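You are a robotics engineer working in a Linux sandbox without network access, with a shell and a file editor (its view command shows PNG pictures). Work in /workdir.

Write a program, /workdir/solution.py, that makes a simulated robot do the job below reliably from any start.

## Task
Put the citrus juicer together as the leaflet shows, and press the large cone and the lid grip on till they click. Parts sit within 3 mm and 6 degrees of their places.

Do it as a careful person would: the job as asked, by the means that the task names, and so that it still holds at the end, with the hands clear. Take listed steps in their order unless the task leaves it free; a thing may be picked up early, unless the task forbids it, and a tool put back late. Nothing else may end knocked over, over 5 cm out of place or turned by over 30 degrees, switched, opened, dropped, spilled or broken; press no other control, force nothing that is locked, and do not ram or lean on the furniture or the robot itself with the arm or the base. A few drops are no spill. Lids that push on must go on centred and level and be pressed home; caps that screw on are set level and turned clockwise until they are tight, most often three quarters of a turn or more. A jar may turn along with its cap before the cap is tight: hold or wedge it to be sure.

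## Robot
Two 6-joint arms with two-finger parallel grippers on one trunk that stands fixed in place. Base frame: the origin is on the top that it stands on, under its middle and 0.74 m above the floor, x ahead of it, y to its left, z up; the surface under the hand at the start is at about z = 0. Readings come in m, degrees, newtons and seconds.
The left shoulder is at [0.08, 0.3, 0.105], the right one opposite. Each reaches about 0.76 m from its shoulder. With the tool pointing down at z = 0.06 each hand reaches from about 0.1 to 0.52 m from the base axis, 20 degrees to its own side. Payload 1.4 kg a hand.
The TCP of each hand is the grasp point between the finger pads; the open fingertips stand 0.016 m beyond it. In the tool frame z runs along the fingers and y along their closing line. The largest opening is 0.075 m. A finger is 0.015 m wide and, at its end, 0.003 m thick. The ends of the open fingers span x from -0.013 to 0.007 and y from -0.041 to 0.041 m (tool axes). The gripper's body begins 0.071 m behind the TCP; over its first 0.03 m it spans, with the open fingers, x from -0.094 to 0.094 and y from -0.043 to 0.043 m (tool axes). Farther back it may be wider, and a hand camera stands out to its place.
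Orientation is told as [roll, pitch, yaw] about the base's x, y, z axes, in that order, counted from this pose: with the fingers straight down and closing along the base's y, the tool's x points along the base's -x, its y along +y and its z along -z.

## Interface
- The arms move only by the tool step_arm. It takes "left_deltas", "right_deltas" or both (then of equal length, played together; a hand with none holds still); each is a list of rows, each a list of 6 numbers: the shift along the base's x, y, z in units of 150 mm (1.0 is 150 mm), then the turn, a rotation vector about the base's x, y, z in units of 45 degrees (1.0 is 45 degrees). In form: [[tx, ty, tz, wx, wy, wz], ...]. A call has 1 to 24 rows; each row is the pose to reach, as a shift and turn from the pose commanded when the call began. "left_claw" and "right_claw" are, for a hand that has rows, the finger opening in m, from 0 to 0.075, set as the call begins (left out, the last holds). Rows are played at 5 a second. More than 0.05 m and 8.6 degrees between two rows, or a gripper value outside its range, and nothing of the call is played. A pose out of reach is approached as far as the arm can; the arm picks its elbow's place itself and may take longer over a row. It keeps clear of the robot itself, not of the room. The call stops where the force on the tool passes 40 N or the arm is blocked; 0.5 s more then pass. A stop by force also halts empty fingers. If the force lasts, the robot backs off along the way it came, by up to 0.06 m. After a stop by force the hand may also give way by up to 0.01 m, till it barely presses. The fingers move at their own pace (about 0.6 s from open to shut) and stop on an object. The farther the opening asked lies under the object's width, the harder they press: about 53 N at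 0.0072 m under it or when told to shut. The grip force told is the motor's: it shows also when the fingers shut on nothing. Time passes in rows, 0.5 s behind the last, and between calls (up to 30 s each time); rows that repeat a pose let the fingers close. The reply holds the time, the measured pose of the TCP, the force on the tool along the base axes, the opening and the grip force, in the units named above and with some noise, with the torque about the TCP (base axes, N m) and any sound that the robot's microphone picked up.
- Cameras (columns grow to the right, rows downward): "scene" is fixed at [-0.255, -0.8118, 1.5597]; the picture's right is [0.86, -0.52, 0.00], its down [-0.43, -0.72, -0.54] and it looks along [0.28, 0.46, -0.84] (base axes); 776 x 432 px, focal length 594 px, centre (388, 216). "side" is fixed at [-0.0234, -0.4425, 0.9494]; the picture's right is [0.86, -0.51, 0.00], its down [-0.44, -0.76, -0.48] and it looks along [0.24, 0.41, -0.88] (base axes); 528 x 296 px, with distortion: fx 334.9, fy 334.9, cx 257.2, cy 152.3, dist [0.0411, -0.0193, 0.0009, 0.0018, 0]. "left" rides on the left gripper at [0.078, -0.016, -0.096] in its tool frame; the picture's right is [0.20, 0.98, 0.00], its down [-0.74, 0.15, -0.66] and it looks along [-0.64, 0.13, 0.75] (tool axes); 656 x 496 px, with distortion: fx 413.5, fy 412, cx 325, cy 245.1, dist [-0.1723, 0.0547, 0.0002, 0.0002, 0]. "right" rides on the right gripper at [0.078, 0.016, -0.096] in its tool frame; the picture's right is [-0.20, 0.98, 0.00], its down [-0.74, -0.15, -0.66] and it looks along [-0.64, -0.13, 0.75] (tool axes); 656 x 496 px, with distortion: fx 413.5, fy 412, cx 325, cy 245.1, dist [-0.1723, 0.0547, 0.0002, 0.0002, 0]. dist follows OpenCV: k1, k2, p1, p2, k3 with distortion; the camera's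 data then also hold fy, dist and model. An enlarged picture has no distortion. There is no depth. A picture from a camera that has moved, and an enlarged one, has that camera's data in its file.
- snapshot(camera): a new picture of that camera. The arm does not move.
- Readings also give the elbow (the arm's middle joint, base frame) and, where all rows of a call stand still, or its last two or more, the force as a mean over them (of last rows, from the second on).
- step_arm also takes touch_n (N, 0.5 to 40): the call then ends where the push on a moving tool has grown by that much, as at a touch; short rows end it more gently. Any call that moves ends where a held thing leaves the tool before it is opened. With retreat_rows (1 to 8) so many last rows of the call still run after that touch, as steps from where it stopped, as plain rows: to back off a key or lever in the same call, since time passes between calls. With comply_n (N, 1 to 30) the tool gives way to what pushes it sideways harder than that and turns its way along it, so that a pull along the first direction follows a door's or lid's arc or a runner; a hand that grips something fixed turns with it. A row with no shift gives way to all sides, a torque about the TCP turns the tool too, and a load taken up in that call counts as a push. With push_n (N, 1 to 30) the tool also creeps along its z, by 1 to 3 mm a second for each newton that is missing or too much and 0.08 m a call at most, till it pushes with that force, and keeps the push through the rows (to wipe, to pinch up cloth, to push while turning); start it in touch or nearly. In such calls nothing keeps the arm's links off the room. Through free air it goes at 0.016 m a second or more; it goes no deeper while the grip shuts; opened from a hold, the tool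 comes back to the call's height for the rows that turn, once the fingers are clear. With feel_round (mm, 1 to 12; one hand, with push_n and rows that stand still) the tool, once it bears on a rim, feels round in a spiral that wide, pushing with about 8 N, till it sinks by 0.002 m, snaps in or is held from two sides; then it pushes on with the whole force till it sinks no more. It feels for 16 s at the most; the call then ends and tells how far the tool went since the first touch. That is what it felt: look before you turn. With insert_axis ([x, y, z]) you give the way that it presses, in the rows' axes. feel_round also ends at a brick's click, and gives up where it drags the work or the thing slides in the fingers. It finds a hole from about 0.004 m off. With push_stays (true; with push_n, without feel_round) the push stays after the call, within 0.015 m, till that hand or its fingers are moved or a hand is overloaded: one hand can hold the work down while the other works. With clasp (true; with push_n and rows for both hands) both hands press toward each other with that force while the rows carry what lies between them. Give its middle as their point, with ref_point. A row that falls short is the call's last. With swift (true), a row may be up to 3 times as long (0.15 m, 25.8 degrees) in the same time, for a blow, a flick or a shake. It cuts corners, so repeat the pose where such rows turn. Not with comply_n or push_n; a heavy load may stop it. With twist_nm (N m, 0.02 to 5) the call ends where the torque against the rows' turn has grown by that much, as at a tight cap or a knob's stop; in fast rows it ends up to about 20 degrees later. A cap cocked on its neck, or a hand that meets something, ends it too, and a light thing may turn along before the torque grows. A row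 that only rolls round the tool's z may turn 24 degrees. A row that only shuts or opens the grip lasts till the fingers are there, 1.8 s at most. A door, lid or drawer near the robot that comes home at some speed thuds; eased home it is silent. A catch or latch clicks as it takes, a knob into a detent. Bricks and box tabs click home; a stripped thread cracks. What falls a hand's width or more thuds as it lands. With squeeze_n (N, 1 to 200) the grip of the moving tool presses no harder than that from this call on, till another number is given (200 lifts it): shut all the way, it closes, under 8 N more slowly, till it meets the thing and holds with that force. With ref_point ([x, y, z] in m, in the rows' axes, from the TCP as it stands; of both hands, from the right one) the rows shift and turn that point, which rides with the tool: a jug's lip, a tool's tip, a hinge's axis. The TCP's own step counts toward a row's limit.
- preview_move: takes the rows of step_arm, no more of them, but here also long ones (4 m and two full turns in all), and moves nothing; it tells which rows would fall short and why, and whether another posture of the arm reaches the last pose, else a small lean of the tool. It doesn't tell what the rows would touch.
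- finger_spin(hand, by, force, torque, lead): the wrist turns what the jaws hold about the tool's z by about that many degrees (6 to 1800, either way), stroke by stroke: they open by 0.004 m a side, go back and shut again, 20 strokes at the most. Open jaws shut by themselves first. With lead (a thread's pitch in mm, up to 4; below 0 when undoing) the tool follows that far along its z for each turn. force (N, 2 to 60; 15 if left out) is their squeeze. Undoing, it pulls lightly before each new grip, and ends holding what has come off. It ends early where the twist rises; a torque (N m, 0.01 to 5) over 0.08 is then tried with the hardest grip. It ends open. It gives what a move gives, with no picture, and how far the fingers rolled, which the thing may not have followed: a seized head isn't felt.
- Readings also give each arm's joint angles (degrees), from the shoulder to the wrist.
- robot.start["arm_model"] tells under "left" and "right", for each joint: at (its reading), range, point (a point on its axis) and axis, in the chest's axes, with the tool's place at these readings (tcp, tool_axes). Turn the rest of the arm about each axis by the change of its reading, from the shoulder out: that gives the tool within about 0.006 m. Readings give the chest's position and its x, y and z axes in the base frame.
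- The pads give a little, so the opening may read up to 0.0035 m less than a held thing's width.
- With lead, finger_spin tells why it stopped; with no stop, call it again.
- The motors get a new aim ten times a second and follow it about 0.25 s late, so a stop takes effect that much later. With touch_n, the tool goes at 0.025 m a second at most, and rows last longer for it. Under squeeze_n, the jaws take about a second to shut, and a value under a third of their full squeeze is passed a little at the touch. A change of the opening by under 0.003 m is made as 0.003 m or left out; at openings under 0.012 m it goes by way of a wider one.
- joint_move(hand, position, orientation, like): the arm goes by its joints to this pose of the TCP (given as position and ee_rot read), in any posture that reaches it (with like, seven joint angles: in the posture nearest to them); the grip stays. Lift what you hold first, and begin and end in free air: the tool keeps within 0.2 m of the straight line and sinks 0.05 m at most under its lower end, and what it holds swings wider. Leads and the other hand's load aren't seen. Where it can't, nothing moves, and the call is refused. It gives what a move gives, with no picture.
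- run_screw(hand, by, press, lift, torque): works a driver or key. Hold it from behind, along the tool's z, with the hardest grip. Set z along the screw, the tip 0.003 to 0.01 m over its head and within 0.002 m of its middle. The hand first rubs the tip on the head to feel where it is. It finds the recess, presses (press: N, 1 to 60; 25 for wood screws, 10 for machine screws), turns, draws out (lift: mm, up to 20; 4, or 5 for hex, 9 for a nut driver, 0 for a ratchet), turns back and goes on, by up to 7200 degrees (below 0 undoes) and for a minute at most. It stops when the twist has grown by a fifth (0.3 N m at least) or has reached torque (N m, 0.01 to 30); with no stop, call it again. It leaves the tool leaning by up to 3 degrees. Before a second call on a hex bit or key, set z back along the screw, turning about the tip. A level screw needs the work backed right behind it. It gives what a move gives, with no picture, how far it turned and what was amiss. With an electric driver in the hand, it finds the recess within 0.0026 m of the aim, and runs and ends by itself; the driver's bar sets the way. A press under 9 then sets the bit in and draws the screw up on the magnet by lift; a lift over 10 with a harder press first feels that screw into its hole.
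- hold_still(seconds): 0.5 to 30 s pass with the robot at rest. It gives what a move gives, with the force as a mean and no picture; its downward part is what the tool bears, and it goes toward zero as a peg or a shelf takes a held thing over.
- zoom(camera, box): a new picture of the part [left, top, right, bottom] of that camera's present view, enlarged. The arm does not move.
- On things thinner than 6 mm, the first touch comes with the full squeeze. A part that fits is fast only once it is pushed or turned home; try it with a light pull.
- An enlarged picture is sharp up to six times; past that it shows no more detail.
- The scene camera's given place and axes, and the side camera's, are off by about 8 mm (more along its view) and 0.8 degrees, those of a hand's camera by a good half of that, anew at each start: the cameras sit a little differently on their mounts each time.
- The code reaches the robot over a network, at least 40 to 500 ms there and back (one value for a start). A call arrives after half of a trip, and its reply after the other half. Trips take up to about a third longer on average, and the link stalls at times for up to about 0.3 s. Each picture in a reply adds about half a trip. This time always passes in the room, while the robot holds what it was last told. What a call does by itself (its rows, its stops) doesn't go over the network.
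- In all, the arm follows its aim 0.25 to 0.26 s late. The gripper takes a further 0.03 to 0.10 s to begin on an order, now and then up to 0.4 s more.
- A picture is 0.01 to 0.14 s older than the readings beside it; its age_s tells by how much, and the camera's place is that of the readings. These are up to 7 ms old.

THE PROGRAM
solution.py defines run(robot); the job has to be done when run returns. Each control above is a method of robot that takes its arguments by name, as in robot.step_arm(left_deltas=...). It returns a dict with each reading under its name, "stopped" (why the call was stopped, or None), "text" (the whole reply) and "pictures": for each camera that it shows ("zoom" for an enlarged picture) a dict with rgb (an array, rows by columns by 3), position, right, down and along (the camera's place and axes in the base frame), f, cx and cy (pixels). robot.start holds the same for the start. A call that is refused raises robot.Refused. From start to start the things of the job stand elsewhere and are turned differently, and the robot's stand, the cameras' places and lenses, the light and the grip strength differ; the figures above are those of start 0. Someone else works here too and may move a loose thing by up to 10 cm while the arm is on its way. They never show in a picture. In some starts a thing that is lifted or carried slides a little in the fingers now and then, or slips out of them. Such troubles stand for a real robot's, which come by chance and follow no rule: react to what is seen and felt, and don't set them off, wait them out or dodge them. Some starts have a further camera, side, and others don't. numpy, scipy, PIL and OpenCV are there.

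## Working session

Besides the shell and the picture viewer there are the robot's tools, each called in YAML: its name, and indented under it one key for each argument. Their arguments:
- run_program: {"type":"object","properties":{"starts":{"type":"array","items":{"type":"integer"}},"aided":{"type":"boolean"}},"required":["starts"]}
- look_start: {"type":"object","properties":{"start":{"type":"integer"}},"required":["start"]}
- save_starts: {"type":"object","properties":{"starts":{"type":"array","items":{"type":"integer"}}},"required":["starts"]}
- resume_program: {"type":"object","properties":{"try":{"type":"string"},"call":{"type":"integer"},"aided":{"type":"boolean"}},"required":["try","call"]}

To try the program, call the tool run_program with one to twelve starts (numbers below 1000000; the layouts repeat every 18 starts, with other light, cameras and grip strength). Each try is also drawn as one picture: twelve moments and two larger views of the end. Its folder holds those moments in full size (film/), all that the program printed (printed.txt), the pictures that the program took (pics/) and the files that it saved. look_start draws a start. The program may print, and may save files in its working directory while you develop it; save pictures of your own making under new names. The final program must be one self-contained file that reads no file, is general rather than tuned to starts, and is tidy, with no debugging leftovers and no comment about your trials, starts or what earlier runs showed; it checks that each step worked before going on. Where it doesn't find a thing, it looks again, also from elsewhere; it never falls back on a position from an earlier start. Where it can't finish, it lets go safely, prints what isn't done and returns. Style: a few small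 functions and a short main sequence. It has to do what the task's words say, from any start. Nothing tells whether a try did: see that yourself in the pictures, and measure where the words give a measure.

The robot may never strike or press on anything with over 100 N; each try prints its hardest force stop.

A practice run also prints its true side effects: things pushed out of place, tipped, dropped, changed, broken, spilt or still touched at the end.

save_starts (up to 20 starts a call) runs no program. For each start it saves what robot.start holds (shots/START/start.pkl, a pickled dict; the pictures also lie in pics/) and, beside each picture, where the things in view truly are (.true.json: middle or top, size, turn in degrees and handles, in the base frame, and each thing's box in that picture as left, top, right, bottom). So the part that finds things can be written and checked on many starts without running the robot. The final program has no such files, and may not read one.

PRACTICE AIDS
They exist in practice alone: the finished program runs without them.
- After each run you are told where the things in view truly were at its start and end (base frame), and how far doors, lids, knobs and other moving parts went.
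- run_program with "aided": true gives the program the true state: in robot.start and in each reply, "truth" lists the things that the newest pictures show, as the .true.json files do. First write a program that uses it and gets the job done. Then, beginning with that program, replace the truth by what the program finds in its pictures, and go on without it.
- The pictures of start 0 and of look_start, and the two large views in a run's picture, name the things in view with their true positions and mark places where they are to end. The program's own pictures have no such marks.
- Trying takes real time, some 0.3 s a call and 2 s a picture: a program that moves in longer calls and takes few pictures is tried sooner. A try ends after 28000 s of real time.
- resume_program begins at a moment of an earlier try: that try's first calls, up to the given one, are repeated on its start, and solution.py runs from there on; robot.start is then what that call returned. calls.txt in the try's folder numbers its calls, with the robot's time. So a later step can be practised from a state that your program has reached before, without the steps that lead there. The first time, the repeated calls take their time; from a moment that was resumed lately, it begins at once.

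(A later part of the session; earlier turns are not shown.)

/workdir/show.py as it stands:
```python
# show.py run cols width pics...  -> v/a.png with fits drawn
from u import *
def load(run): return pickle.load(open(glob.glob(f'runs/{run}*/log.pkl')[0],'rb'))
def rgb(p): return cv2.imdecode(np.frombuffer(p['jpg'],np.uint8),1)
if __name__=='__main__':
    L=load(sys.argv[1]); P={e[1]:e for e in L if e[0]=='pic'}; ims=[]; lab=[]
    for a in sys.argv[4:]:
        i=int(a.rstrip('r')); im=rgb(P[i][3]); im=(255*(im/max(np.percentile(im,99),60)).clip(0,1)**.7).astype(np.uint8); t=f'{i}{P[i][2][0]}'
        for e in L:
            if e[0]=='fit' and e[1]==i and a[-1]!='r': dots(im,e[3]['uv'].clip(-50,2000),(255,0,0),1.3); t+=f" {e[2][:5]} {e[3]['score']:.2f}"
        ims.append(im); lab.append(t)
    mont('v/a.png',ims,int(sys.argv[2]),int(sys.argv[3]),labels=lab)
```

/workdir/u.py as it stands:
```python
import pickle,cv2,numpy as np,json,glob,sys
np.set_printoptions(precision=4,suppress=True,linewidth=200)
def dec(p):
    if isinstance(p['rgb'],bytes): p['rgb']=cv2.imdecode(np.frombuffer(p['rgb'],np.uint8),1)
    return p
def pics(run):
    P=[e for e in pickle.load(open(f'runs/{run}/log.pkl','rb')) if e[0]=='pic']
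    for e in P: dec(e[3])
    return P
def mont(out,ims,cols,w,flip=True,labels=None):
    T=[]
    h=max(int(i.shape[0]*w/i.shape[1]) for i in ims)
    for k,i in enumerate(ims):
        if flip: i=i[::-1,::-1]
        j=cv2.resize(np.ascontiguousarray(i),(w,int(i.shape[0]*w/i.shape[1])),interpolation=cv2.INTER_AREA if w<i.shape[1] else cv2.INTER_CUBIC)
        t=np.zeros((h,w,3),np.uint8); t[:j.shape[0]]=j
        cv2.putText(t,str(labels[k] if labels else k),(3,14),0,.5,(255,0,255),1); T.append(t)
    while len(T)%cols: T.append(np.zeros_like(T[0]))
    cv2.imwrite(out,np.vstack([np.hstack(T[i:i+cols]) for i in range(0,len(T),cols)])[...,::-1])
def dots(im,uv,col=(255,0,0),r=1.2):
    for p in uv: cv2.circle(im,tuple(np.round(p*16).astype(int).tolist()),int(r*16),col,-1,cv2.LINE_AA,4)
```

View /workdir/v/a.png

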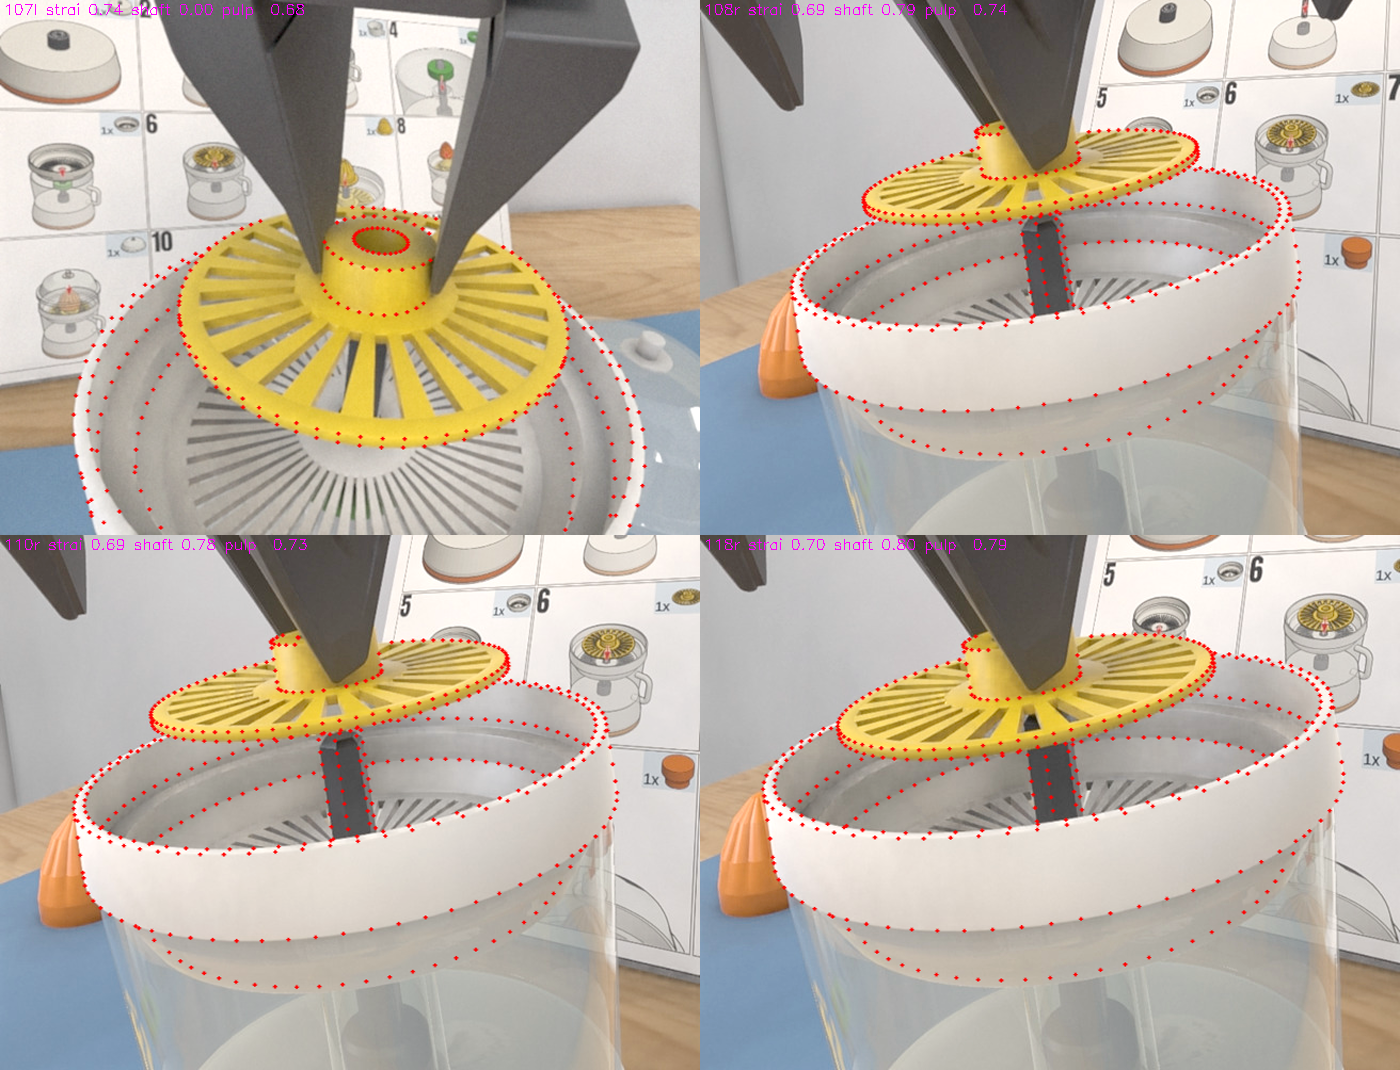

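```bash
cd /workdir && cat > z.py <<'E'
# z.py run name pics... : crop round the fit of this part
from show import *
L=load(sys.argv[1]); P={e[1]:e for e in L if e[0]=='pic'}; ims=[]; lab=[]
for a in sys.argv[3:]:
    i=int(a); im=rgb(P[i][3]); im=(255*(im/max(np.percentile(im,99),60)).clip(0,1)**.6).astype(np.uint8)
    for e in L:
        if e[0]=='fit' and e[1]==i and e[2]==sys.argv[2]:
            uv=e[3]['uv']; c=np.median(uv,0); h=70
            x0,y0=int(max(c[0]-h,0)),int(max(c[1]-h,0)); crop=cv2.resize(im[y0:y0+2*h,x0:x0+2*h],None,fx=5,fy=5,interpolation=cv2.INTER_CUBIC)
            dots(crop,(uv-[x0,y0]+.5)*5-.5,(255,0,0),2); ims.append(crop); lab.append(f"{i} {e[3]['score']:.2f}")
mont('v/a.png',ims,2,700,labels=lab)
E
python z.py 036_start227 shaft 108 110; cat src/c_*.py
```

```text
# ---------------------------------------------------------------- fitting shapes to pictures

Edges = namedtuple('Edges', 'points uv normal weight pull')
Fit = namedtuple('Fit', 'score at cov edges')


class View:
    """A pinhole camera, the things that may stand in its way, and perhaps its picture."""

    def __init__(self, at, f, centre, size, rgb=None):
        self.at, self.f, self.centre, self.size, self.rgb = at, f, np.array(centre), np.array(size), rgb
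        self.blockers, self.maps = [], {}
        if rgb is not None:
            self.smooth = cv2.GaussianBlur(rgb.astype(np.float32), (0, 0), 1.)

    def project(self, points):
        local = apply(inv(self.at), points)
        return self.centre + self.f * local[..., :2] / np.maximum(local[..., 2:], .001)

    def depth(self, point):
        return (point - self.at[:3, 3]) @ self.at[:3, 2]

    def along(self, shape, at, across, deep):
        """Covariance of a pose that is known within across, but within deep along the line of sight."""
        ray = unit(shape.middle(at) - self.at[:3, 3])
        return loose(across, 6 * DEG) + block_diag(np.outer(ray, ray) * deep ** 2, np.zeros((3, 3)))

    def frames(self, points, margin=0.):
        """Which points lie within the picture, or within a margin of it."""
        slack = margin * self.f / np.maximum(self.depth(points), .1)[:, None]
        return (abs(self.project(points) - self.size / 2) < self.size / 2 - 4 + slack).all(1)

    def shows(self, points):
        free = self.frames(points)
        for solid, at in self.blockers:
            back = inv(at)
            free[free] = ~solid.hides(apply(back, points[free]), apply(back, self.at[:3, 3]))
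        return free

    def sample(self, uv):
        return cv2.remap(self.smooth, uv.astype(np.float32), None, cv2.INTER_LINEAR,
                         borderMode=cv2.BORDER_REPLICATE)

    def edges(self, shape, at):
        """The edges of a shape that the view shows. pull: how far each moves along its normal
        for a shift and a turn of the shape about its middle."""
        points, ways, weights = shape.edges(apply(inv(at), self.at[:3, 3]))
        points, ways = apply(at, points), ways @ at[:3, :3].T
        free = self.shows(points)
        points, ways, weights = points[free], ways[free], weights[free]
        uv = self.project(points)
        tangent = (self.project(points + 1e-5 * ways) - uv) / 1e-5
        normal = unit(tangent[:, ::-1] * [1, -1])
        pull = np.stack([((self.project(points + 1e-5 * e) - uv) * normal).sum(1) / 1e-5 for e in (X, Y, Z)], 1)
        weights = weights * np.minimum(1, 2 * norm(tangent, axis=1) / norm(pull, axis=1))
        return Edges(points, uv, normal, weights, np.c_[pull, np.cross(points - shape.middle(at), pull)])

    def edge_maps(self, scale):
        """For twelve directions, where an edge across that direction stands out in the picture, shrunk by scale."""
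        if scale not in self.maps:
            small = cv2.resize(self.smooth, None, fx=scale, fy=scale, interpolation=cv2.INTER_AREA)
            gx, gy = (cv2.Sobel(small, cv2.CV_32F, i, 1 - i) / 8 for i in (1, 0))
            total = (gx * gx + gy * gy).sum(2)
            strength = total / (total + (small.mean(2) + 20) / 16)
            ways = [np.float32(((gx * np.cos(a) + gy * np.sin(a)) ** 2).sum(2) / (total + 1e-6)) ** 8 * strength
                    for a in np.arange(12) * 15 * DEG]
            self.maps[scale] = np.pad([cv2.GaussianBlur(way, (0, 0), 1) - cv2.GaussianBlur(way, (0, 0), 3)
                                       for way in ways], ((0, 0), (1, 1), (1, 1)))
        return self.maps[scale]

    def matches(self, shape, at, shifts):
        """Roughly how well the shape's edges match the picture at each shift from a pose."""
        edges, depth = self.edges(shape, at), self.depth(shape.middle(at))
        if edges.weight.sum() < 10 or depth < .05:
            return np.zeros(len(shifts))
        scale = min(1., 2 ** (np.round(2 * np.log2(depth / (self.f * shape.grain))) / 2))
        maps, every = self.edge_maps(scale), slice(None, None, len(edges.uv) // 120 + 1)
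        uv = (self.project(edges.points[every] + shifts[:, None]) + .5) * scale + 1
        u, v = np.clip(uv, 0, np.array(maps.shape[:0:-1]) - 1).astype(int).transpose(2, 0, 1)
        way = np.round(np.arctan2(*edges.normal[every].T[::-1]) / (15 * DEG)).astype(int) % 12
        return maps[way, v, u] @ edges.weight[every] / edges.weight[every].sum()

    def tinted(self, shape, uv, own=None):
        """How near the picture's colour at these pixels is to the shape's, from 0 to 1. Red at its limit
        may truly be more, and the pixels taken for the shape's own tell of a slight colour cast."""
        if shape.tint is None:
            return np.ones(uv.shape[:-1])
        rgb = self.sample(uv)
        off = -np.diff(np.log(rgb + 8)) - shape.tint[0]
        off[..., 0] -= (rgb[..., 0] > 240) * off[..., 0].clip(-.35, 0)
        off /= shape.tint[1]
        if own is not None and own.any():
            off -= np.median(off[own], 0).clip(-.3, .3)
        return np.exp(-.5 * (off ** 2).sum(-1) ** 2)

    def overlap(self, shape, at):
        """How well a shape's silhouette and the patch of its colour cover each other, from 0 to 1."""
        if shape.tint is None:
            return 1.
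        outline = self.project(apply(at, shape.skin))
        spread = np.linspace(-.65, .65, 50) * np.ptp(outline, axis=0).max()
        uv = (outline.min(0) + outline.max(0)) / 2 + np.column_stack(grid(spread, spread))
        inside = (np.c_[uv, np.ones(len(uv))] @ ConvexHull(outline).equations.T).max(1) < 0
        colour = self.tinted(shape, uv[None], inside[None])[0] > .4
        return (inside & colour).sum() / (inside | colour).sum()


def edge_peaks(view, uv, normal, reach, count):
    """Offsets along the normals and strengths (0 to 1) of the picture's edges near each pixel."""
    offsets = np.arange(-reach - 2, reach + 3.)
    tangent = normal[:, ::-1] * [1, -1]
    line = uv[:, None] + offsets[:, None] * normal[:, None]
    strips = np.stack([view.sample(line + k * tangent[:, None]) for k in (-3, -1, 1, 3)])
    level = np.sqrt(strips.mean((0, 3))[:, 1:-1] + 20) / 12
    rise = norm((strips[:, :, 2:] - strips[:, :, :-2]).mean(0), axis=2) / 2 / level
    drift = norm((strips[2:] - strips[:2]).mean(0)[:, 1:-1], axis=2) / 4 / level
    left, mid, right = rise[:, :-2], rise[:, 1:-1], rise[:, 2:]
    peak = (mid >= left) & (mid > right) & (mid > 2 * drift[:, 1:-1])
    where = offsets[2:-2] + .5 * (left - right) / np.minimum(left - 2 * mid + right, -1e-6)
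    strength = peak * (mid ** 2 / (mid ** 2 + 4) + .02 * np.log1p(mid)) / 1.08
    best = np.argsort(-strength, axis=1)[:, :count]
    return np.take_along_axis(where, best, 1), np.take_along_axis(strength, best, 1)


def agreement(moves, where, strength, width):
    """For trial moves of the edge points: the support by the best edge of the picture, and its offset."""
    support = strength * np.exp(-.5 * ((where - moves[..., None]) / width) ** 2)
    best = support.argmax(-1)[..., None]
    return support.max(-1), np.take_along_axis(np.broadcast_to(where, support.shape), best, -1)[..., 0]


def fit(view, shape, guess, doubt):
    """Fit a shape's edges to a view, from a guess with this covariance of shift and turn.
    The score is the share of the edges that were found."""
    root = np.linalg.cholesky(doubt)
    at, done, fine = guess, np.zeros(6), max(.8, view.f / 2500)
    for trials, scale in ((120, 1), (40, .3), (1, 0), (1, 0)):
        _, uv, normal, weight, pull = view.edges(shape, at)
        if weight.sum() < 10:
            return Fit(0, guess, doubt, 0)
        pull = pull @ root
        play = np.percentile(norm(pull, axis=1), 80) * scale
        where, strength = edge_peaks(view, uv, normal, int(np.clip(2.5 * play, 4, 90)), 8 if scale else 3)
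        steps = RANDOM.normal(size=(trials, 6)) * scale * (np.arange(trials) > 0)[:, None]
        for width in np.geomspace(max(play / 3, 1.5 * fine), fine, 7):
            support, offset = agreement(steps @ pull.T, where, strength, width)
            w = support * weight / (3 * width) ** 2
            info = (w[:, None] * pull.T) @ pull + np.eye(6)
            steps = np.linalg.solve(info, ((w * offset) @ pull - done)[..., None])[..., 0]
        score = agreement(steps @ pull.T, where, strength, 1.3 * fine)[0] @ weight / weight.sum()
        best = np.argmax(score - .004 * ((steps + done) ** 2).sum(1))
        at, done = changed(at, root @ steps[best], shape.middle(at)), done + steps[best]
    return Fit(score[best], at, root @ inv(info[best]) @ root.T, weight.sum())


def peaks(scores, places, apart, count):
    """The indices of the best scores whose places lie well apart."""
    scores, found = scores.copy(), []
    while len(found) < count and scores.max() > 0:
        found.append(scores.argmax())
        scores[norm(places - places[found[-1]], axis=1) < apart] = 0
    return found


def likely_shifts(view, shape, guess, reach, plane):
    """Three poses, shifted along two axes by up to reach, at which the shape's edges match best."""
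    steps = np.arange(-reach, reach, 1.2 * shape.grain)
    shifts = np.column_stack(grid(steps, steps)) @ plane
    return [pose(shift=shifts[i]) @ guess for i in peaks(view.matches(shape, guess, shifts), shifts, .008, 3)]


def loose(shift, turn):
    """Covariance of a pose that is known this well."""
    return np.diag(np.r_[[shift] * 3, [turn] * 3] ** 2)


def best_fit(fits):
    return max(fits, key=lambda found: found.score)
```

View /workdir/v/a.png

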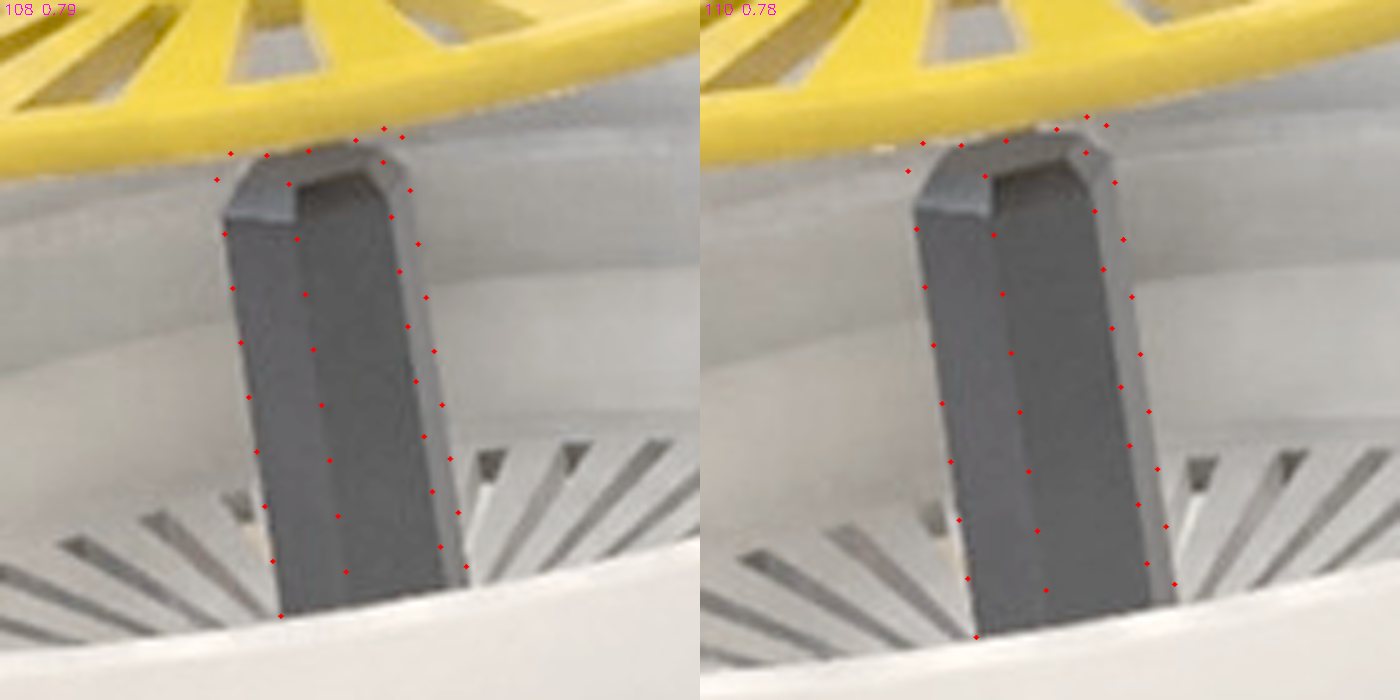

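```bash
cd /workdir && cat src/f_*.py
```

```text
# ---------------------------------------------------------------- the cell, and planning in it

BOARD = .008
AMPLE = np.array([.04, .025, .02, .02, .015])
PERCHES = np.radians([(0, -15, 80, 80, 90, 0), (0, 2, 72, 62, 90, 0)])


class Cell:
    """The robot and the parts."""

    def __init__(self, robot):
        self.robot, self.belief = robot, Belief()
        self.arms, self.scene = [Arm(self, 'left'), Arm(self, 'right')], Eye(self, 'scene')
        self.base = Part(self.belief, 'base', BASE)
        self.steps = [Part(self.belief, design.name, design.shape, design) for design in STEPS]
        self.shaft, self.jug = self.steps[:2]
        self.socket = Part(self.belief, 'socket', SOCKET, carrier=self.base, local=raised(np.eye(4), .0553))
        self.handle = Part(self.belief, 'handle', HANDLE, carrier=self.jug)
        self.holder = Part(self.belief, 'holder', RACKED_SHAFT)
        self.parts = [self.base, *self.steps, self.socket, self.handle, self.holder]
        self.stack, self.spots, self.front, self.whim = [self.base], [], .48, 0.

    def call(self, control, **arguments):
        try:
            reply = getattr(self.robot, control)(**arguments)
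        except self.robot.Refused as refusal:
            raise Setback(str(refusal)) from None
        for arm in self.arms:
            if control != 'zoom':
                arm.read(reply)
            if arm.load and any(sound in reply.get('heard', '') for sound in ('snap', 'click')):
                arm.load.clicked = bool(on_juicer(self, arm.load.place()))
        return reply

    def lose(self, part):
        """A part has left the fingers. Over the juicer it has most likely fallen to its seat."""
        if on_juicer(self, part.place()):
            part.hand_to(self.base)
            part.put(on_axis(self, part))
            part.unsettle(.007, 8 * DEG)
        else:
            part.forget()

    def other(self, arm):
        return self.arms[arm is self.arms[0]]

    def guide(self, part, height):
        """The part on which another is centred when its foot is this high over the base's."""
        name = part.design.host if height > part.design.entry - .012 else part.design.bed
        return next(p for p in self.parts if p.name == name)

    def blockers(self, eye, part, own=True):
        """The arms and parts that may hide a part from a camera."""
        if part and part.shape is OPEN_FINGERS:
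            return []
        arms = [solid for arm in self.arms for solid in arm.body()[:3 * own if arm.eye is eye else None]]
        return arms + [(p.shape, p.place()) for p in [self.base, *self.steps, self.holder]
                       if p.known and p is not part and (part is self.shaft or not p.shape.clear)
                       and not (part is self.socket and p is self.base)]


class Room:
    """The free room for an arm. Parts that it works on may come closer; so may a load's foot."""

    def __init__(self, arm, close=(), absent=(), alone=False):
        cell, self.arm = arm.cell, arm
        known = [p for p in cell.parts if p.known]
        carried = [p for p in known if arm in (p.carrier, getattr(p.carrier, 'carrier', None))]
        self.load = [(p.shape.hull, inv(arm.place()) @ p.place()) for p in carried if p not in absent]
        clouds = [(apply(p.place(), p.shape.skin), .01 * (p in close)) for p in known
                  if p not in carried and p not in absent]
        other = cell.other(arm)
        clouds += [(POST.skin + (arm.shoulder + other.shoulder) / 2 * Y - .03 * X, -.02),
                   (SHOULDER.skin + other.shoulder * [1, 1, 0], -.02)]
        if not alone:
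            clouds += [(apply(at, solid.skin), -.015) for solid, at in other.body()]
        self.points = np.vstack([points for points, _ in clouds])
        self.spare = np.concatenate([np.full(len(points), spare) for points, spare in clouds])
        self.front = max([p.middle()[0] + p.shape.radius for p in known if p not in carried] + [cell.front])

    def behind_front(self, points):
        """How far points stay back from where the leaflet may stand."""
        return (self.front + .03 + .35 * points[:, 2] - points[:, 0]).min()

    def gaps(self, joints, opening, floor=BOARD):
        """How far the arm and its load stay from the parts, the rest of the robot, the arm itself,
        the table and the front. floor: how low the fingers may come."""
        tool, pivots = self.arm.skeleton(joints)
        near, apart = norm(self.points - apply(tool, -.08 * Z), axis=1) < .26, np.ones(len(self.points))
        own = np.vstack([np.linspace(pivots[0] * [1, 1, 0], pivots[0] + .05 * Z, 6), np.linspace(*pivots[1:3], 10)])
        gaps = [(1, 1, self.behind_front(pivots) - .045)]
        for i, (solid, at) in enumerate(self.arm.solids(opening) + self.load):
            corners, back = apply(tool @ at, solid.corners), inv(tool @ at)
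            apart[near] = np.minimum(apart[near], solid.gaps(apply(back, self.points[near])))
            gaps.append(((solid.gaps(apply(back, own)) - np.repeat([.046, .038], [6, 10])).min(),
                         corners[:, 2].min() - (floor if i < 2 else max(floor, BOARD)), self.behind_front(corners)))
        for a, b in zip(pivots[1:], pivots[2:]):
            along = np.clip((self.points - a) @ (b - a) / norm(b - a) ** 2, 0, 1)
            apart = np.minimum(apart, norm(self.points - a - along[:, None] * (b - a), axis=1) - .042)
        return np.r_[[(apart + self.spare)[group].min(initial=1) for group in (self.spare >= 0, self.spare < 0)],
                     np.min(gaps, 0)]


def sweep(arm, start, end):
    """A gentle path in the joints from one posture to another."""
    poses = arm.chain.forward(np.linspace(start, end, 11))[0]
    steps = change(poses[:-1], poses[1:])
    count = int(16 * max(norm(steps[:, :3], axis=1).max() / .04, norm(steps[:, 3:], axis=1).max() / (6 * DEG))) + 3
    return start + np.outer(eased(count), end - start)


def ways(arm, start, goal):
    """Paths between two postures: the direct one, then ones by more and more raised postures."""
    corners = [[start, goal], [np.r_[start[0], goal[1:]], goal], [start, np.r_[goal[0], start[1:]]]]
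    routes = [[arm.nodded(joints, angle) for joints in route] for angle in (0, .15, .4) for route in corners]
    for headings in ([(start[0] + goal[0]) / 2], [start[0]], [goal[0]], [start[0], goal[0]]):
        routes += [[np.r_[heading, perch[1:]] for heading in headings] for perch in PERCHES]
    for route in routes:
        stops = [start, *route, goal]
        yield np.vstack([sweep(arm, a, b) for a, b in zip(stops, stops[1:]) if (a != b).any()] + [goal])


def travel(arm, goal, opening=None):
    """Go to a posture by the first way that leaves ample room, or else by the one that leaves most.
    The farther the tool is from both ends, the more room it should have. The fingers open only at the end."""
    room, ends, width = Room(arm), np.array([arm.joints, goal]), min(arm.opening, opening or WIDEST)
    at_ends = np.array([room.gaps(joints, width) for joints in ends])
    least, best, best_cost = np.minimum(at_ends.min(0), .007) - .002 - .01 * arm.cell.whim, None, np.inf
    for path in ways(arm, *ends):
        tools = arm.chain.forward(np.vstack([ends, path]))[0][:, :3, 3]
        ample = np.minimum((at_ends + .4 * norm(tools[2:, None] - tools[:2], axis=2)[..., None]).min(1), AMPLE)
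        lack = ((ample - [room.gaps(joints, width) for joints in path]) / (ample - least)).clip(0)
        cost = (lack ** 4).sum() + .001 * len(path)
        if lack.max() < 1 and cost < best_cost:
            best, best_cost = path, cost
        if lack.max() < .25:
            break
    if best is None:
        raise Setback('no way is free')
    arm.play(best, opening if width == opening else None)
    if opening and opening > width + .003:
        arm.grip(opening)


def park(arm):
    goal = arm.turned(PERCHES[0], 20 * DEG)
    if norm(arm.joints - goal) > .15:
        travel(arm, goal, None if arm.load else WIDEST)


def viewpoint(arm, points, part=None, slope=45 * DEG, distance=.28, aside=0., clear=.03, alone=False):
    """The posture from which the camera best shows these points, near the wished slope, distance
    and bearing of its look, and how far it falls short of that."""
    target, room, eye = points.mean(0), Room(arm, alone=alone), arm.eye
    sight = unit(eye.local[:3, 2] - .33 * eye.local[:3, 1])
    turn, tilt, length = grid(np.arange(-60, 61, 15) * DEG, np.arange(-20, 66, 10) * DEG,
                              distance * np.array([.65, .8, 1, 1.2, 1.45, 1.75]))
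    tools = pointing(arm.bearing(target) + turn, tilt)
    tools[:, :3, 3] = target - (tools[:, :3, :3] @ (eye.local[:3, 3] + np.outer(length, sight))[..., None])[..., 0]
    joints, leeway = arm.solve(tools)
    cost = abs(np.arcsin(-tools[:, 2, :3] @ sight) - slope) + abs(np.log(length / distance)) + .5 * abs(turn - aside)
    cost += arm.cell.whim * RANDOM.random(len(cost))
    blockers, best, best_cost = arm.cell.blockers(eye, part, own=False), None, np.inf
    floor = .05 if all(p.known for p in arm.cell.steps) else .1
    for i in np.argsort(cost):
        if cost[i] < best_cost and leeway[i] > 5 * DEG and room.gaps(joints[i], WIDEST, floor).min() > clear:
            view = View(tools[i] @ eye.local, .87 * eye.lens['f'], eye.size / 2, eye.size)
            view.blockers = [(solid, tools[i] @ at) for solid, at in arm.solids(WIDEST)[:3]] + blockers
            total = cost[i] + 2 * (1 - view.shows(points).mean())
            if total < best_cost:
                best, best_cost = joints[i], total
    return best_cost, best


def view_from(arm, points, part=None, **wishes):
    """Go where the camera shows these points. Tells whether there is such a place."""
    joints = viewpoint(arm, points, part, **wishes)[1]
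    if joints is not None:
        travel(arm, joints, WIDEST)
    return joints is not None


def inspect(cell, points, part=None, **wishes):
    """Bring the hand camera that can see these points best to them, and return that camera."""
    arm = min(cell.arms, key=lambda arm: viewpoint(arm, points, part, alone=True, **wishes)[0])
    park(cell.other(arm))
    view_from(arm, points, part, **wishes)
    return arm.eye


# ---------------------------------------------------------------- choosing grasps

LEANS = np.arange(-180, 180, 5) * DEG


def span(part):
    """How wide the fingers open to take a part."""
    return min(part.design.pinch[2] + part.design.gape, WIDEST)


def grasps(part):
    """Tool poses in a part's frame, one for each side and lean."""
    radius, height, _ = part.design.pinch
    side, lean = grid([1, -1] if radius else [0], LEANS)
    pads = pose(Z * 30 * DEG * part.shape.keyed, np.outer(side * radius, Y) + height * Z)
    return pads @ pointing(0, lean) @ pose(shift=-PAD * Z)


def lowest(part, at):
    return apply(at, part.shape.skin)[:, 2].min()


def on_juicer(cell, at):
    return norm((at - cell.base.place())[:2, 3]) < .08


def rise(cell, part, at):
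    """How far above this pose the part, or the fingers round it, are clear of what is there."""
    own = apply(at, part.shape.skin)[:, 2].max() - apply(at, part.design.pinch[1] * Z)[2] + .025
    if not on_juicer(cell, at):
        return own
    return max(own, max(apply(p.place(), p.shape.skin)[:, 2].max() for p in cell.stack) + .015 - lowest(part, at))


def ratings(arm, part, at, holds):
    """For each of the holds: how well the arm has the part at this pose and above it (0: not at all,
    1: easily), and the tool's pose at the best spin about the part's axis."""
    cell, there = arm.cell, not arm.load and np.allclose(at, part.place())
    room = Room(arm, [part] + cell.stack * bool(on_juicer(cell, at)), [] if there else [part], alone=True)
    spins = pose(np.outer(np.arange(0, 360, 60 if part.shape.keyed else 15) * DEG, Z))
    tools = at @ spins @ holds[:, None]
    rating, floor = np.zeros(tools.shape[:2]), lowest(part, at) - .01
    enough = np.r_[.012 if there or on_juicer(cell, at) else .025, [.012] * 4]
    tried = tuple(np.nonzero((tools[..., 2, 2] < -.15) & (abs(tools[..., 2, 1]) < .45)))
    if len(tried[0]):
        joints, leeway = arm.solve(raised(tools[tried][:, None], np.array([0, rise(cell, part, at)])))
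        ease = np.minimum(leeway.min(1) / (15 * DEG), 1) - .06 * norm(joints[:, 0, 4:] - [np.pi / 2, 0], axis=1) \
            - .1 * joints[:, 0, 1].clip(0) ** 2 - .35 * np.arccos(-tools[tried][:, 2, 2]) ** 2
        ease *= 1 - cell.whim * RANDOM.random(len(ease))
        for k in np.argsort(-ease):
            hold, spin = tried[0][k], tried[1][k]
            if ease[k] > max(rating[hold].max(), .1):
                free = min((room.gaps(q, span(part), floor) / enough).min() for q in joints[k])
                rating[hold, spin] = ease[k] * np.clip(free, 0, 1)
    return rating.max(1), tools[np.arange(len(tools)), rating.argmax(1)]


def on_axis(cell, part, height=None):
    """The centred pose at which a part's foot is this high over the base's, by default at its seat."""
    height = height or part.design.seat
    guide, base = cell.guide(part, height).place(), cell.base.place()
    at = guide @ pose(shift=Z * (height - (inv(base) @ guide)[2, 3]))
    return changed(at, np.r_[0, 0, 0, turn_between(at[:3, 2], base[:3, 2])])


def stations(arm, part, tilts):
    """Poses in which an arm may lay a part down, at the handiest of the places that have been cleared."""
    taken = np.vstack([p.sample() for p in arm.cell.parts if p.known and part not in (p, p.carrier)])
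    free = [spot for spot in arm.cell.spots if norm((taken - spot)[:, :2], axis=1).min() > part.shape.size + .01]
    return [pose(shift=spot + BOARD * Z) @ rest for rest in rests(part.shape, tilts, 30)
            for spot in sorted(free, key=lambda spot: abs(norm((spot - arm.shoulder)[:2]) - .33))[:1]]


def plan(cell, part):
    """The arm and its tool's pose to take a part, and where to bring it: onto the juicer (None) if one
    grasp serves at both ends, or else to the pose on the table from which it gets there most easily.
    Onto its side a part may be let drop from a tilt of 15 degrees."""
    holds, at = grasps(part), part.place()
    takes, tools = map(np.array, zip(*[ratings(arm, part, at, holds) for arm in cell.arms]))
    takes *= 1 - 1.5 * cell.whim * RANDOM.random((2, 1))
    ends, rated = [None], [[ratings(arm, part, on_axis(cell, part), holds)[0] for arm in cell.arms]]
    if np.minimum(takes, rated[0]).max() < .3:
        ends += [end for arm in cell.arms for end in stations(arm, part, [0, *part.shape.tilts()])]
        rated += [[ratings(arm, part, end, holds)[0] for arm in cell.arms] for end in ends[1:]]
    rated = np.array(rated)
    lying = np.array([end is not None and abs(end[2, 2]) < .9 for end in ends])[:, None, None]
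    puts = np.maximum(rated, .8 * lying * np.maximum(np.roll(rated, 3, -1), np.roll(rated, -3, -1)))
    links, worth = np.minimum(rated[:, None], puts).max((2, 3)), np.eye(len(ends))[0]
    for _ in range(3):
        worth[1:] = .6 * np.minimum(links[1:], worth).max(1)
    rating = np.minimum(np.minimum(takes, puts), worth[:, None, None]) * (1 + .2 * takes * puts)
    end, side, hold = np.unravel_index(rating.argmax(), rating.shape)
    if rating.max() < .03:
        raise Setback(f'there is no way to take the {part.name}')
    return cell.arms[side], tools[side, hold], ends[end]
```

```bash
cd /workdir && cat src/e_*.py; cat devfoot.py
```

```text
# ---------------------------------------------------------------- the arms

JOINTS = [0, 1, 3, 4, 5, 6]
NOD, FLEX = ([1], [2]), ([3, 4], [0, 1])  # the shoulder for height, the wrist for the two ways across
FRICTION = np.array([.25, .85, .75, .7, .5, .5]) * DEG
STIFFNESS = np.array([80, 80, 80, 10, 10, 10])
SLACK = np.array([.12, .12, .15, .25, .25, .25]) * DEG
ELBOW_STRAIGHT = 20 * DEG


class Chain:
    """The kinematics of an arm as its readings have them."""

    def __init__(self, start, side):
        model, chest = start['arm_model'][side], framed(start['chest axes'], start['chest position'])
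        self.zero, self.limits = np.radians(model['at'])[JOINTS], np.radians(model['range'])[JOINTS]
        self.limits[2, 0] = ELBOW_STRAIGHT
        self.points = apply(chest, np.array(model['point'])[JOINTS])
        self.axes = unit(np.array(model['axis'])[JOINTS]) @ chest[:3, :3].T
        self.tool = chest @ framed(model['tool_axes'], model['tcp'])
        self.screws = np.zeros((6, 4, 4))
        self.screws[:, :3, :3], self.screws[:, :3, 3] = skew(self.axes), np.cross(self.points, self.axes)

    def forward(self, joints):
        """Tool poses, joint axes and joint places."""
        angles = (joints - self.zero)[..., None, None]
        links = np.eye(4) + np.sin(angles) * self.screws + (1 - np.cos(angles)) * (self.screws @ self.screws)
        for i in range(1, 6):
            links[..., i, :, :] = links[..., i - 1, :, :] @ links[..., i, :, :]
        axes, points = ((links[..., :3, :3] @ v[..., None])[..., 0] for v in (self.axes, self.points))
        return links[..., 5, :, :] @ self.tool, axes, points + links[..., :3, 3]

    def solve(self, goals, seed=None):
        """Joint angles for tool poses, and how far they are from their limits (-1: out of reach)."""
        joints = np.tile(self.zero if seed is None else seed, goals.shape[:-2] + (1,))
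        if seed is None:
            wrist = goals[..., :3, 3] - .16 * goals[..., :3, 2] - self.points[0]
            joints[..., 0] = np.arctan2(wrist[..., 1], wrist[..., 0]) * self.axes[0, 2]
        for _ in range(16):
            at, axes, points = self.forward(joints)
            miss = change(at, goals) * [1, 1, 1, .2, .2, .2]
            if abs(miss).max() < 2e-5:
                break
            pull = np.concatenate([np.cross(axes, at[..., None, :3, 3] - points), .2 * axes], -1)
            step = np.linalg.solve(pull @ pull.swapaxes(-1, -2) + 1e-5 * np.eye(6), pull @ miss[..., None])[..., 0]
            step /= np.maximum(1, 2 * abs(step).max(-1, keepdims=True))
            joints = np.clip(joints + step, *self.limits.T)
        room = np.minimum(joints - self.limits[:, 0], self.limits[:, 1] - joints).min(-1)
        return joints, np.where(norm(miss, axis=-1) < .001, room, -1)


class Arm:
    """An arm. Its true pose is its reading with the errors of its stand and of its joints."""

    def __init__(self, cell, side):
        self.cell, self.side, self.chain = cell, side, Chain(cell.robot.start, side)
        self.shoulder, self.joints, self.load = self.chain.points[0], self.chain.zero, None
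        self.stand, self.offsets, self.slack = np.eye(4), np.zeros(6), np.zeros(6)
        self.friction = np.outer([-1, 1], FRICTION)
        cell.belief.enrol(self, np.r_[[.004] * 3, [.01] * 3, [.012] * 3, [.04] * 3, SLACK])
        self.read(cell.robot.start)
        self.aimed, self.eye = self.joints, Eye(cell, side, self)
        self.fingers = Part(cell.belief, 'fingers', OPEN_FINGERS, carrier=self, local=np.eye(4))

    def read(self, reply):
        turn = Rotation.from_euler('xyz', reply[self.side + '_ee_rot'], degrees=True).as_rotvec()
        at = pose(turn, reply[self.side + '_position']) @ pointing(0, 0)
        self.note(at, np.radians(reply[self.side + '_joint angles'])[JOINTS])
        self.opening, self.squeezes = reply[self.side + '_grip_width'], reply[self.side + '_grasp_force'] > 10

    def note(self, at, joints):
        """Take in a new reading of the tool's pose. The joints' slack changes as they move."""
        joints = self.chain.solve(at, joints)[0]
        keep = np.exp(-max(norm(joints - self.joints) - .002, 0) / .4)
        self.cell.belief.widen(self.slots[12:], SLACK * np.sqrt(1 - keep ** 2), keep)
        self.joints, self.slack = joints, self.slack * keep

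    def posture(self, joints):
        """True tool pose, joint axes and joint places for these readings."""
        at, axes, points = self.chain.forward(joints + self.offsets + self.slack)
        return self.stand @ at, axes @ self.stand[:3, :3].T, apply(self.stand, points)

    def place(self):
        return self.posture(self.joints)[0]

    def solve(self, goals, near=False):
        """Readings that bring the tool truly to these poses, and their room to the limits."""
        error = self.offsets + self.slack
        joints, room = self.chain.solve(inv(self.stand) @ goals, self.joints + error if near else None)
        return joints - error, room - abs(error[2])

    def sway(self):
        _, axes, points = self.posture(self.joints)
        turns = np.c_[np.cross(points, axes), axes].T
        sway = np.zeros((6, len(self.cell.belief.cov)))
        sway[:, self.slots] = np.hstack([adjoint(pose(shift=self.shoulder)), turns, turns])
        return sway

    def correct(self, step):
        self.stand = changed(self.stand, step[:6], self.shoulder)
        self.offsets, self.slack = self.offsets + step[6:12], self.slack + step[12:]

    def bearing(self, point):
        return np.arctan2(*(point - self.shoulder)[1::-1])

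    def nodded(self, joints, angle):
        """A posture, raised by the shoulder."""
        return joints - np.eye(6)[1] * angle

    def turned(self, joints, outward):
        """A posture, turned by an angle from straight ahead toward the arm's own side."""
        return np.r_[np.sign(self.shoulder[1]) * self.chain.axes[0, 2] * outward, joints[1:]]

    def solids(self, opening):
        """Fingers, hand and camera, each with its pose in the tool's frame."""
        fingers = [(finger, pose(shift=Y * side * opening / 2)) for finger, side in zip(FINGERS, (1, -1))]
        return fingers + [(solid, np.eye(4)) for solid in HAND] + [(CAMERA, self.eye.local)]

    def skeleton(self, joints):
        """The tool's pose, and the line through the links up to the motor that juts out of the wrist."""
        tool, axes, points = self.posture(joints)
        return tool, np.vstack([points[:5], points[4] + .03 * axes[4] * np.sign(axes[4] @ (points[4] - points[5]))])

    def body(self):
        """The solids of the hand and the links, each with its pose."""
        tool, pivots = self.skeleton(self.joints)
        links = [Solid(np.vstack([a + LINK.corners, b + LINK.corners])) for a, b in zip(pivots, pivots[1:])]
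        return [(solid, tool @ at) for solid, at in self.solids(self.opening)] + [(link, np.eye(4)) for link in links]

    def command(self, aims, opening=None, **options):
        """Send the joints' aims, one for each row."""
        aims = np.clip(aims, *(self.chain.limits + [DEG / 2, -DEG / 2]).T)
        if opening is not None:
            options[self.side + '_claw'] = float(np.clip(opening, 0, WIDEST))
        for rows in np.array_split(aims, (len(aims) + 23) // 24):
            poses = self.chain.forward(np.vstack([self.aimed, rows]))[0]
            deltas = change(poses[0], poses[1:]) / np.repeat([.15, 45 * DEG], 3)
            reply = self.cell.call('step_arm', **{self.side + '_deltas': deltas.tolist()}, **options)
            stop = reply['stopped'] or ('out of reach' in reply['text'] and 'a pose is out of reach')
            self.aimed = self.joints if stop else rows[-1]
            if self.load and self.opening < .6 * self.load.design.pinch[2] - .001:
                part, self.load = self.load, None
                self.cell.lose(part)
                raise Setback(f'the {part.name} slipped out')
            if stop or 'leant on' in reply['text']:
                raise Setback(stop or 'an arm touched something')

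    def play(self, path, opening=None, free=True):
        """Follow a path of readings, each joint aimed past it by what its friction holds back.
        In free air, what the joints end off the path tells their friction better; if that is much,
        something is in the way, and the arm goes back."""
        weight, lead, aims = self.load.design.weight if self.load else 0, np.zeros(6), []
        for step, joints in zip(np.diff([self.joints, *path], axis=0), path):
            lead = np.clip(lead + 10 * step, *self.friction)
            aims.append(joints + lead + self.strain(joints, weight))
        self.command(self.ramp(aims[0])[:-1] + aims + [aims[-1], aims[-1], aims[-1] - lead], opening)
        if free and norm((self.posture(path[-1])[0] - self.place())[:3, 3]) > .025:
            self.play(path[norm(path - self.joints, axis=1).argmin()::-1], free=False)
            raise Setback('something is in the way')
        if free:
            self.friction += (self.friction == lead) * (path[-1] - self.joints) / 4
            self.friction = np.clip(self.friction, np.outer([-1.7, .3], FRICTION), np.outer([-.3, 1.7], FRICTION))

    def strain(self, joints, force):
        """How far past a posture the soft joints are aimed to bear a downward force at the pads."""
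        tool, axes, points = self.chain.forward(joints)
        return np.cross(axes, apply(tool, PAD * Z) - points)[:, 2] * force / STIFFNESS

    def ramp(self, aim):
        """Small steps from the last aim to another."""
        return list(np.linspace(self.aimed, aim, int(abs(aim - self.aimed).sum() / (4 * DEG)) + 2)[1:])

    def glide(self, goal, stride=.008, free=True):
        """Move the tool in a straight line."""
        step = change(self.place(), goal)
        count = int(max(norm(step[:3]) / stride, norm(step[3:]) / (3 * DEG))) + 3
        path, room = self.solve(changed(self.place(), np.outer(eased(count), step)), near=True)
        if room[-1] < -.5:
            raise Setback('a pose is out of reach')
        self.play(path, free=free)

    def nudge(self, point, shift, joints, ways):
        """Shift a point that moves with the tool by a few joints alone, which spares the others' friction."""
        _, axes, points = self.posture(self.joints)
        pull, step = np.cross(axes, point - points)[np.ix_(joints, ways)], np.zeros(6)
        step[joints] = np.linalg.lstsq(pull.T, shift[ways], rcond=.2)[0]
        self.play(self.joints + np.outer(eased(3 + int(norm(shift[ways]) / .002)), step), free=False)

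    def lift(self, height, free=True):
        """Raise the tool: straight up as far as it reaches, and the rest by the shoulder."""
        heights = np.linspace(0, height, 9)
        straight = heights[self.solve(raised(self.place(), heights), near=True)[1] > -.5].max(initial=0)
        self.glide(raised(self.place(), straight), free=free)
        if straight < height:
            self.nudge(self.place()[:3, 3], Z * (height - straight), *NOD)

    def settle(self, goal, within, spot=PAD * Z, free=True):
        """Glide to a pose, and nudge a spot of the tool's frame to where it should be. Tells what is left."""
        for _ in range(6):
            point = apply(self.place(), spot)
            miss = apply(goal, spot) - point
            if norm(miss[:2]) > .003 or abs(miss[2]) > .006 or norm(change(self.place(), goal)[3:]) > 2 * DEG:
                self.glide(goal, .005, free)
            elif abs(miss[2]) > within + .001:
                self.nudge(point, miss, *NOD)
            elif norm(miss[:2]) > within:
                self.nudge(point, miss, *FLEX)
            else:
                break
        return norm(apply(goal, spot) - apply(self.place(), spot))

    def relax(self):
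        self.command(self.ramp(self.joints) + [self.joints])

    def grip(self, opening, **options):
        """Rest where the arm is, and move the fingers."""
        self.command(self.ramp(self.joints) + [self.joints] * 5, opening, **options)

    def bear_down(self, tool, force):
        """Push the pads straight down from a tool pose, by the give of the joints."""
        joints = self.solve(tool, near=True)[0]
        lead = self.strain(joints, -force)
        aim = joints + lead + np.clip(lead, -FRICTION, FRICTION)
        self.command(self.ramp(aim) + [aim])




# ======== development only
import pickle, time, traceback
TRIES = 7
LOG = []; TRUTH = {}; OUT = []
TNAME = {'base': 'juicer motor base', 'shaft': 'drive shaft', 'jug': 'juice jug', 'collar': 'green collar', 'strainer': 'white strainer', 'pulp disc': 'pulp disc', 'small cone': 'small cone', 'large cone': 'large cone', 'lid': 'juicer lid', 'lid grip': 'lid grip'}
def say(*a): OUT.append(' '.join(str(x) for x in a))
def mm(v): return np.round(np.asarray(v) * 1e3, 1)
def dg(v): return np.round(np.asarray(v) / DEG, 1)
def truepose(t):
    at = pose(Z * t['yaw'] * DEG, t['centre'])
    return at @ pose(shift=[-.019 * ('jug' in t['name']), 0, -t['size'][2] / 2])
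def wrap(owner, name, after=None, before=None):
    get = globals().get if owner is None else lambda n: getattr(owner, n)
    old = get(name)
    if old is None: return
    def new(*a, **k):
        if before: before(*a, **k)
        r = old(*a, **k)
        if after: after(r, *a, **k)
        return r
    if owner is None: globals()[name] = new
    else: setattr(owner, name, new)
NCALL = [0]; NOW = [0]; PIC = [None, -1]
def _call(r, cell, control, **k):
    NCALL[0] += 1; NOW[0] = r.get('t', NOW[0])
    for t in r.get('truth') or []: TRUTH[t['name']] = dict(t, call=NCALL[0])
    LOG.append(('call', NCALL[0], control, k, {n: v for n, v in r.items() if n != 'pictures'}))
    if control != 'zoom':
        ex = [l for l in r['text'].split('\n') if l and not l.startswith(('t:', 'left_', 'right_', 'chest', 'left joints', 'right joints', 'truth'))]
        side = 'left' if 'left_deltas' in k or k.get('hand') == 'left' else 'right'; arm = cell.arms[side == 'right']
        rel = ''
        if arm.load and cell.base.known and norm((arm.load.place() - cell.base.place())[:2, 3]) < .03:
            l = inv(cell.base.place()) @ arm.load.place(); rel = f'load {mm(l[:3,3])} {dg(l[:2,2])}'
        say(f"#{NCALL[0]} t{NOW[0]:.0f} {side[0]} n{len(k.get(side+'_deltas',[]))}", mm(arm.place()[:3, 3]), 'F', np.round(r[side + '_wrist_force']).astype(int), 'w', mm(arm.opening), rel, ex or '')
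wrap(Cell, 'call', _call)
def _picture(v, eye, *a):
    PIC[1] += 1; v.n = PIC[1]; arm = eye.carrier or eye.cell.arms[0]
    LOG.append(('pic', PIC[1], eye.name, dict(jpg=cv2.imencode('.jpg', v.rgb, [cv2.IMWRITE_JPEG_QUALITY, 92, cv2.IMWRITE_JPEG_SAMPLING_FACTOR, cv2.IMWRITE_JPEG_SAMPLING_FACTOR_444])[1].tobytes(), at=v.at, f=v.f, centre=v.centre, call=NCALL[0], tool=arm.place(), opening=arm.opening, joints=[a.joints for a in eye.cell.arms], truth={n: t for n, t in TRUTH.items() if n in TNAME.values()})))
wrap(Eye, 'picture', _picture)
_fit = fit
class Fit2(Fit): pass
def fit(view, *a):
    f = Fit2(*_fit(view, *a)); f.view = view; f.blockers = view.blockers; return f
_absorb = Eye.absorb
def absorb(self, part, found, **k):
    v = found.view; guess = part.place(); doubt = self.doubt(part)
    uv = v.edges(part.shape, found.at).uv
    LOG.append(('fit', v.n, part.name, dict(score=found.score, at=found.at, guess=guess, cam=v.at.copy(), uv=uv.astype(np.float32), cov=found.cov, doubt=doubt, carrier=getattr(part.carrier, 'side', getattr(part.carrier, 'name', None)),
        blockers=[(next((n for n, s in SHAPES.items() if s is b), None), at) for b, at in found.blockers])))
    inn = v.at[:3, :3].T @ (part.shape.middle(found.at) - part.middle())
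    ok = _absorb(self, part, found, **k); t = TRUTH.get(TNAME.get(part.name.replace('holder', 'shaft'))); b = TRUTH.get('juicer motor base'); err = ''
    if t and t['call'] >= NCALL[0] - 3:
        tm = np.array(t['centre']) - (pose(Z * t['yaw'] * DEG)[:3, 0] * .019 if 'jug' in t['name'] else 0)
        err = f"err {mm(part.middle() - tm)} tilt {dg(angle_between(part.place()[:3,2], Z))}/{t['tilt']}"
        if b and norm((tm - b['centre'])[:2]) < .03: err += f" true {mm(tm - b['centre'] + Z * (.0375 - part.shape.height / 2))} est {mm(apply(inv(self.cell.base.place()), part.middle())[:2])}"
    if t and part.shape.keyed or part.name in ('socket', 'handle'):
        t = t or (b if part.name == 'socket' else TRUTH.get('juice jug'))
        if t: err += f" yaw {dg(np.arctan2(*part.place()[1::-1, 0]))}/{t['yaw']}"
    say(f"   p{v.n} {self.name[0]} {part.name}: {'ok' if ok else 'NO'} {found.score:.2f} n{len(uv)} inn {mm(inn)} {dg(angle_between(found.at[:3,2], guess[:3,2]))} sd {mm(np.sqrt(np.diag(doubt)[:3].max()))}", err)
    return ok
Eye.absorb = absorb
SHAPES = {n: s for n, s in list(globals().items()) if isinstance(s, (Shape, Solid))} | {'F0': FINGERS[0], 'F1': FINGERS[1]} | {f'H{i}': h for i, h in enumerate(HAND)}
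for _n in ('pick', 'insert', 'survey', 'set_down', 'seek', 'examine', 'press', 'release', 'lay_down', 'lower', 'line_up', 'centre'):
    wrap(None, _n, before=lambda *a, _n=_n, **k: say('==', _n, *[getattr(x, 'name', getattr(x, 'side', '')) for x in a]))
_init = Setback.__init__
def _setback(self, *a): say('!! SETBACK', *a); _init(self, *a)
Setback.__init__ = _setback
def _plan(r, cell, part): say('== plan', part.name, r[0].side, 'tilt', dg(np.arccos(-r[1][2, 2])), 'to', r[2] if r[2] is None else (mm(r[2][:3, 3]), np.round(r[2][:3, 2], 2)))
wrap(None, 'misfit', lambda r, cell, part: say('   misfit', part.name, mm(r), mm((inv(on_axis(cell, part)) @ part.place())[:3, 3]), dg((inv(on_axis(cell, part)) @ part.place())[:2, 2])))
wrap(None, 'plan', _plan)
wrap(None, 'sink', before=lambda arm, lead, turn: turn and say('== twist', dg(turn)))
wrap(None, 'detect', lambda r, eye, views, part, fallen, *a: say('   detect', eye.name, part.name, fallen, part.known and round(part.trust, 2)))
wrap(Belief, 'surprise', lambda r, *a: r > 20 and say('   SURPRISE', round(r)))
wrap(None, 'has_moved', lambda r, *a: r and say('!! MOVED   the juicer has moved'))
_run = run
def run(robot):
    np.set_printoptions(precision=4, suppress=True, linewidth=200)
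    for t in robot.start.get('truth') or []: TRUTH[t['name']] = dict(t, call=0)
    LOG.append(('start', {k: v for k, v in robot.start.items() if k != 'pictures'}))
    try: _run(robot)
    except Exception: say(traceback.format_exc())
    finally:
        pickle.dump(LOG, open('log.pkl', 'wb')); open('out.txt', 'w').write('\n'.join(OUT))
        print('calls', NCALL[0], 't', NOW[0], 'cpu', round(time.process_time()))
```

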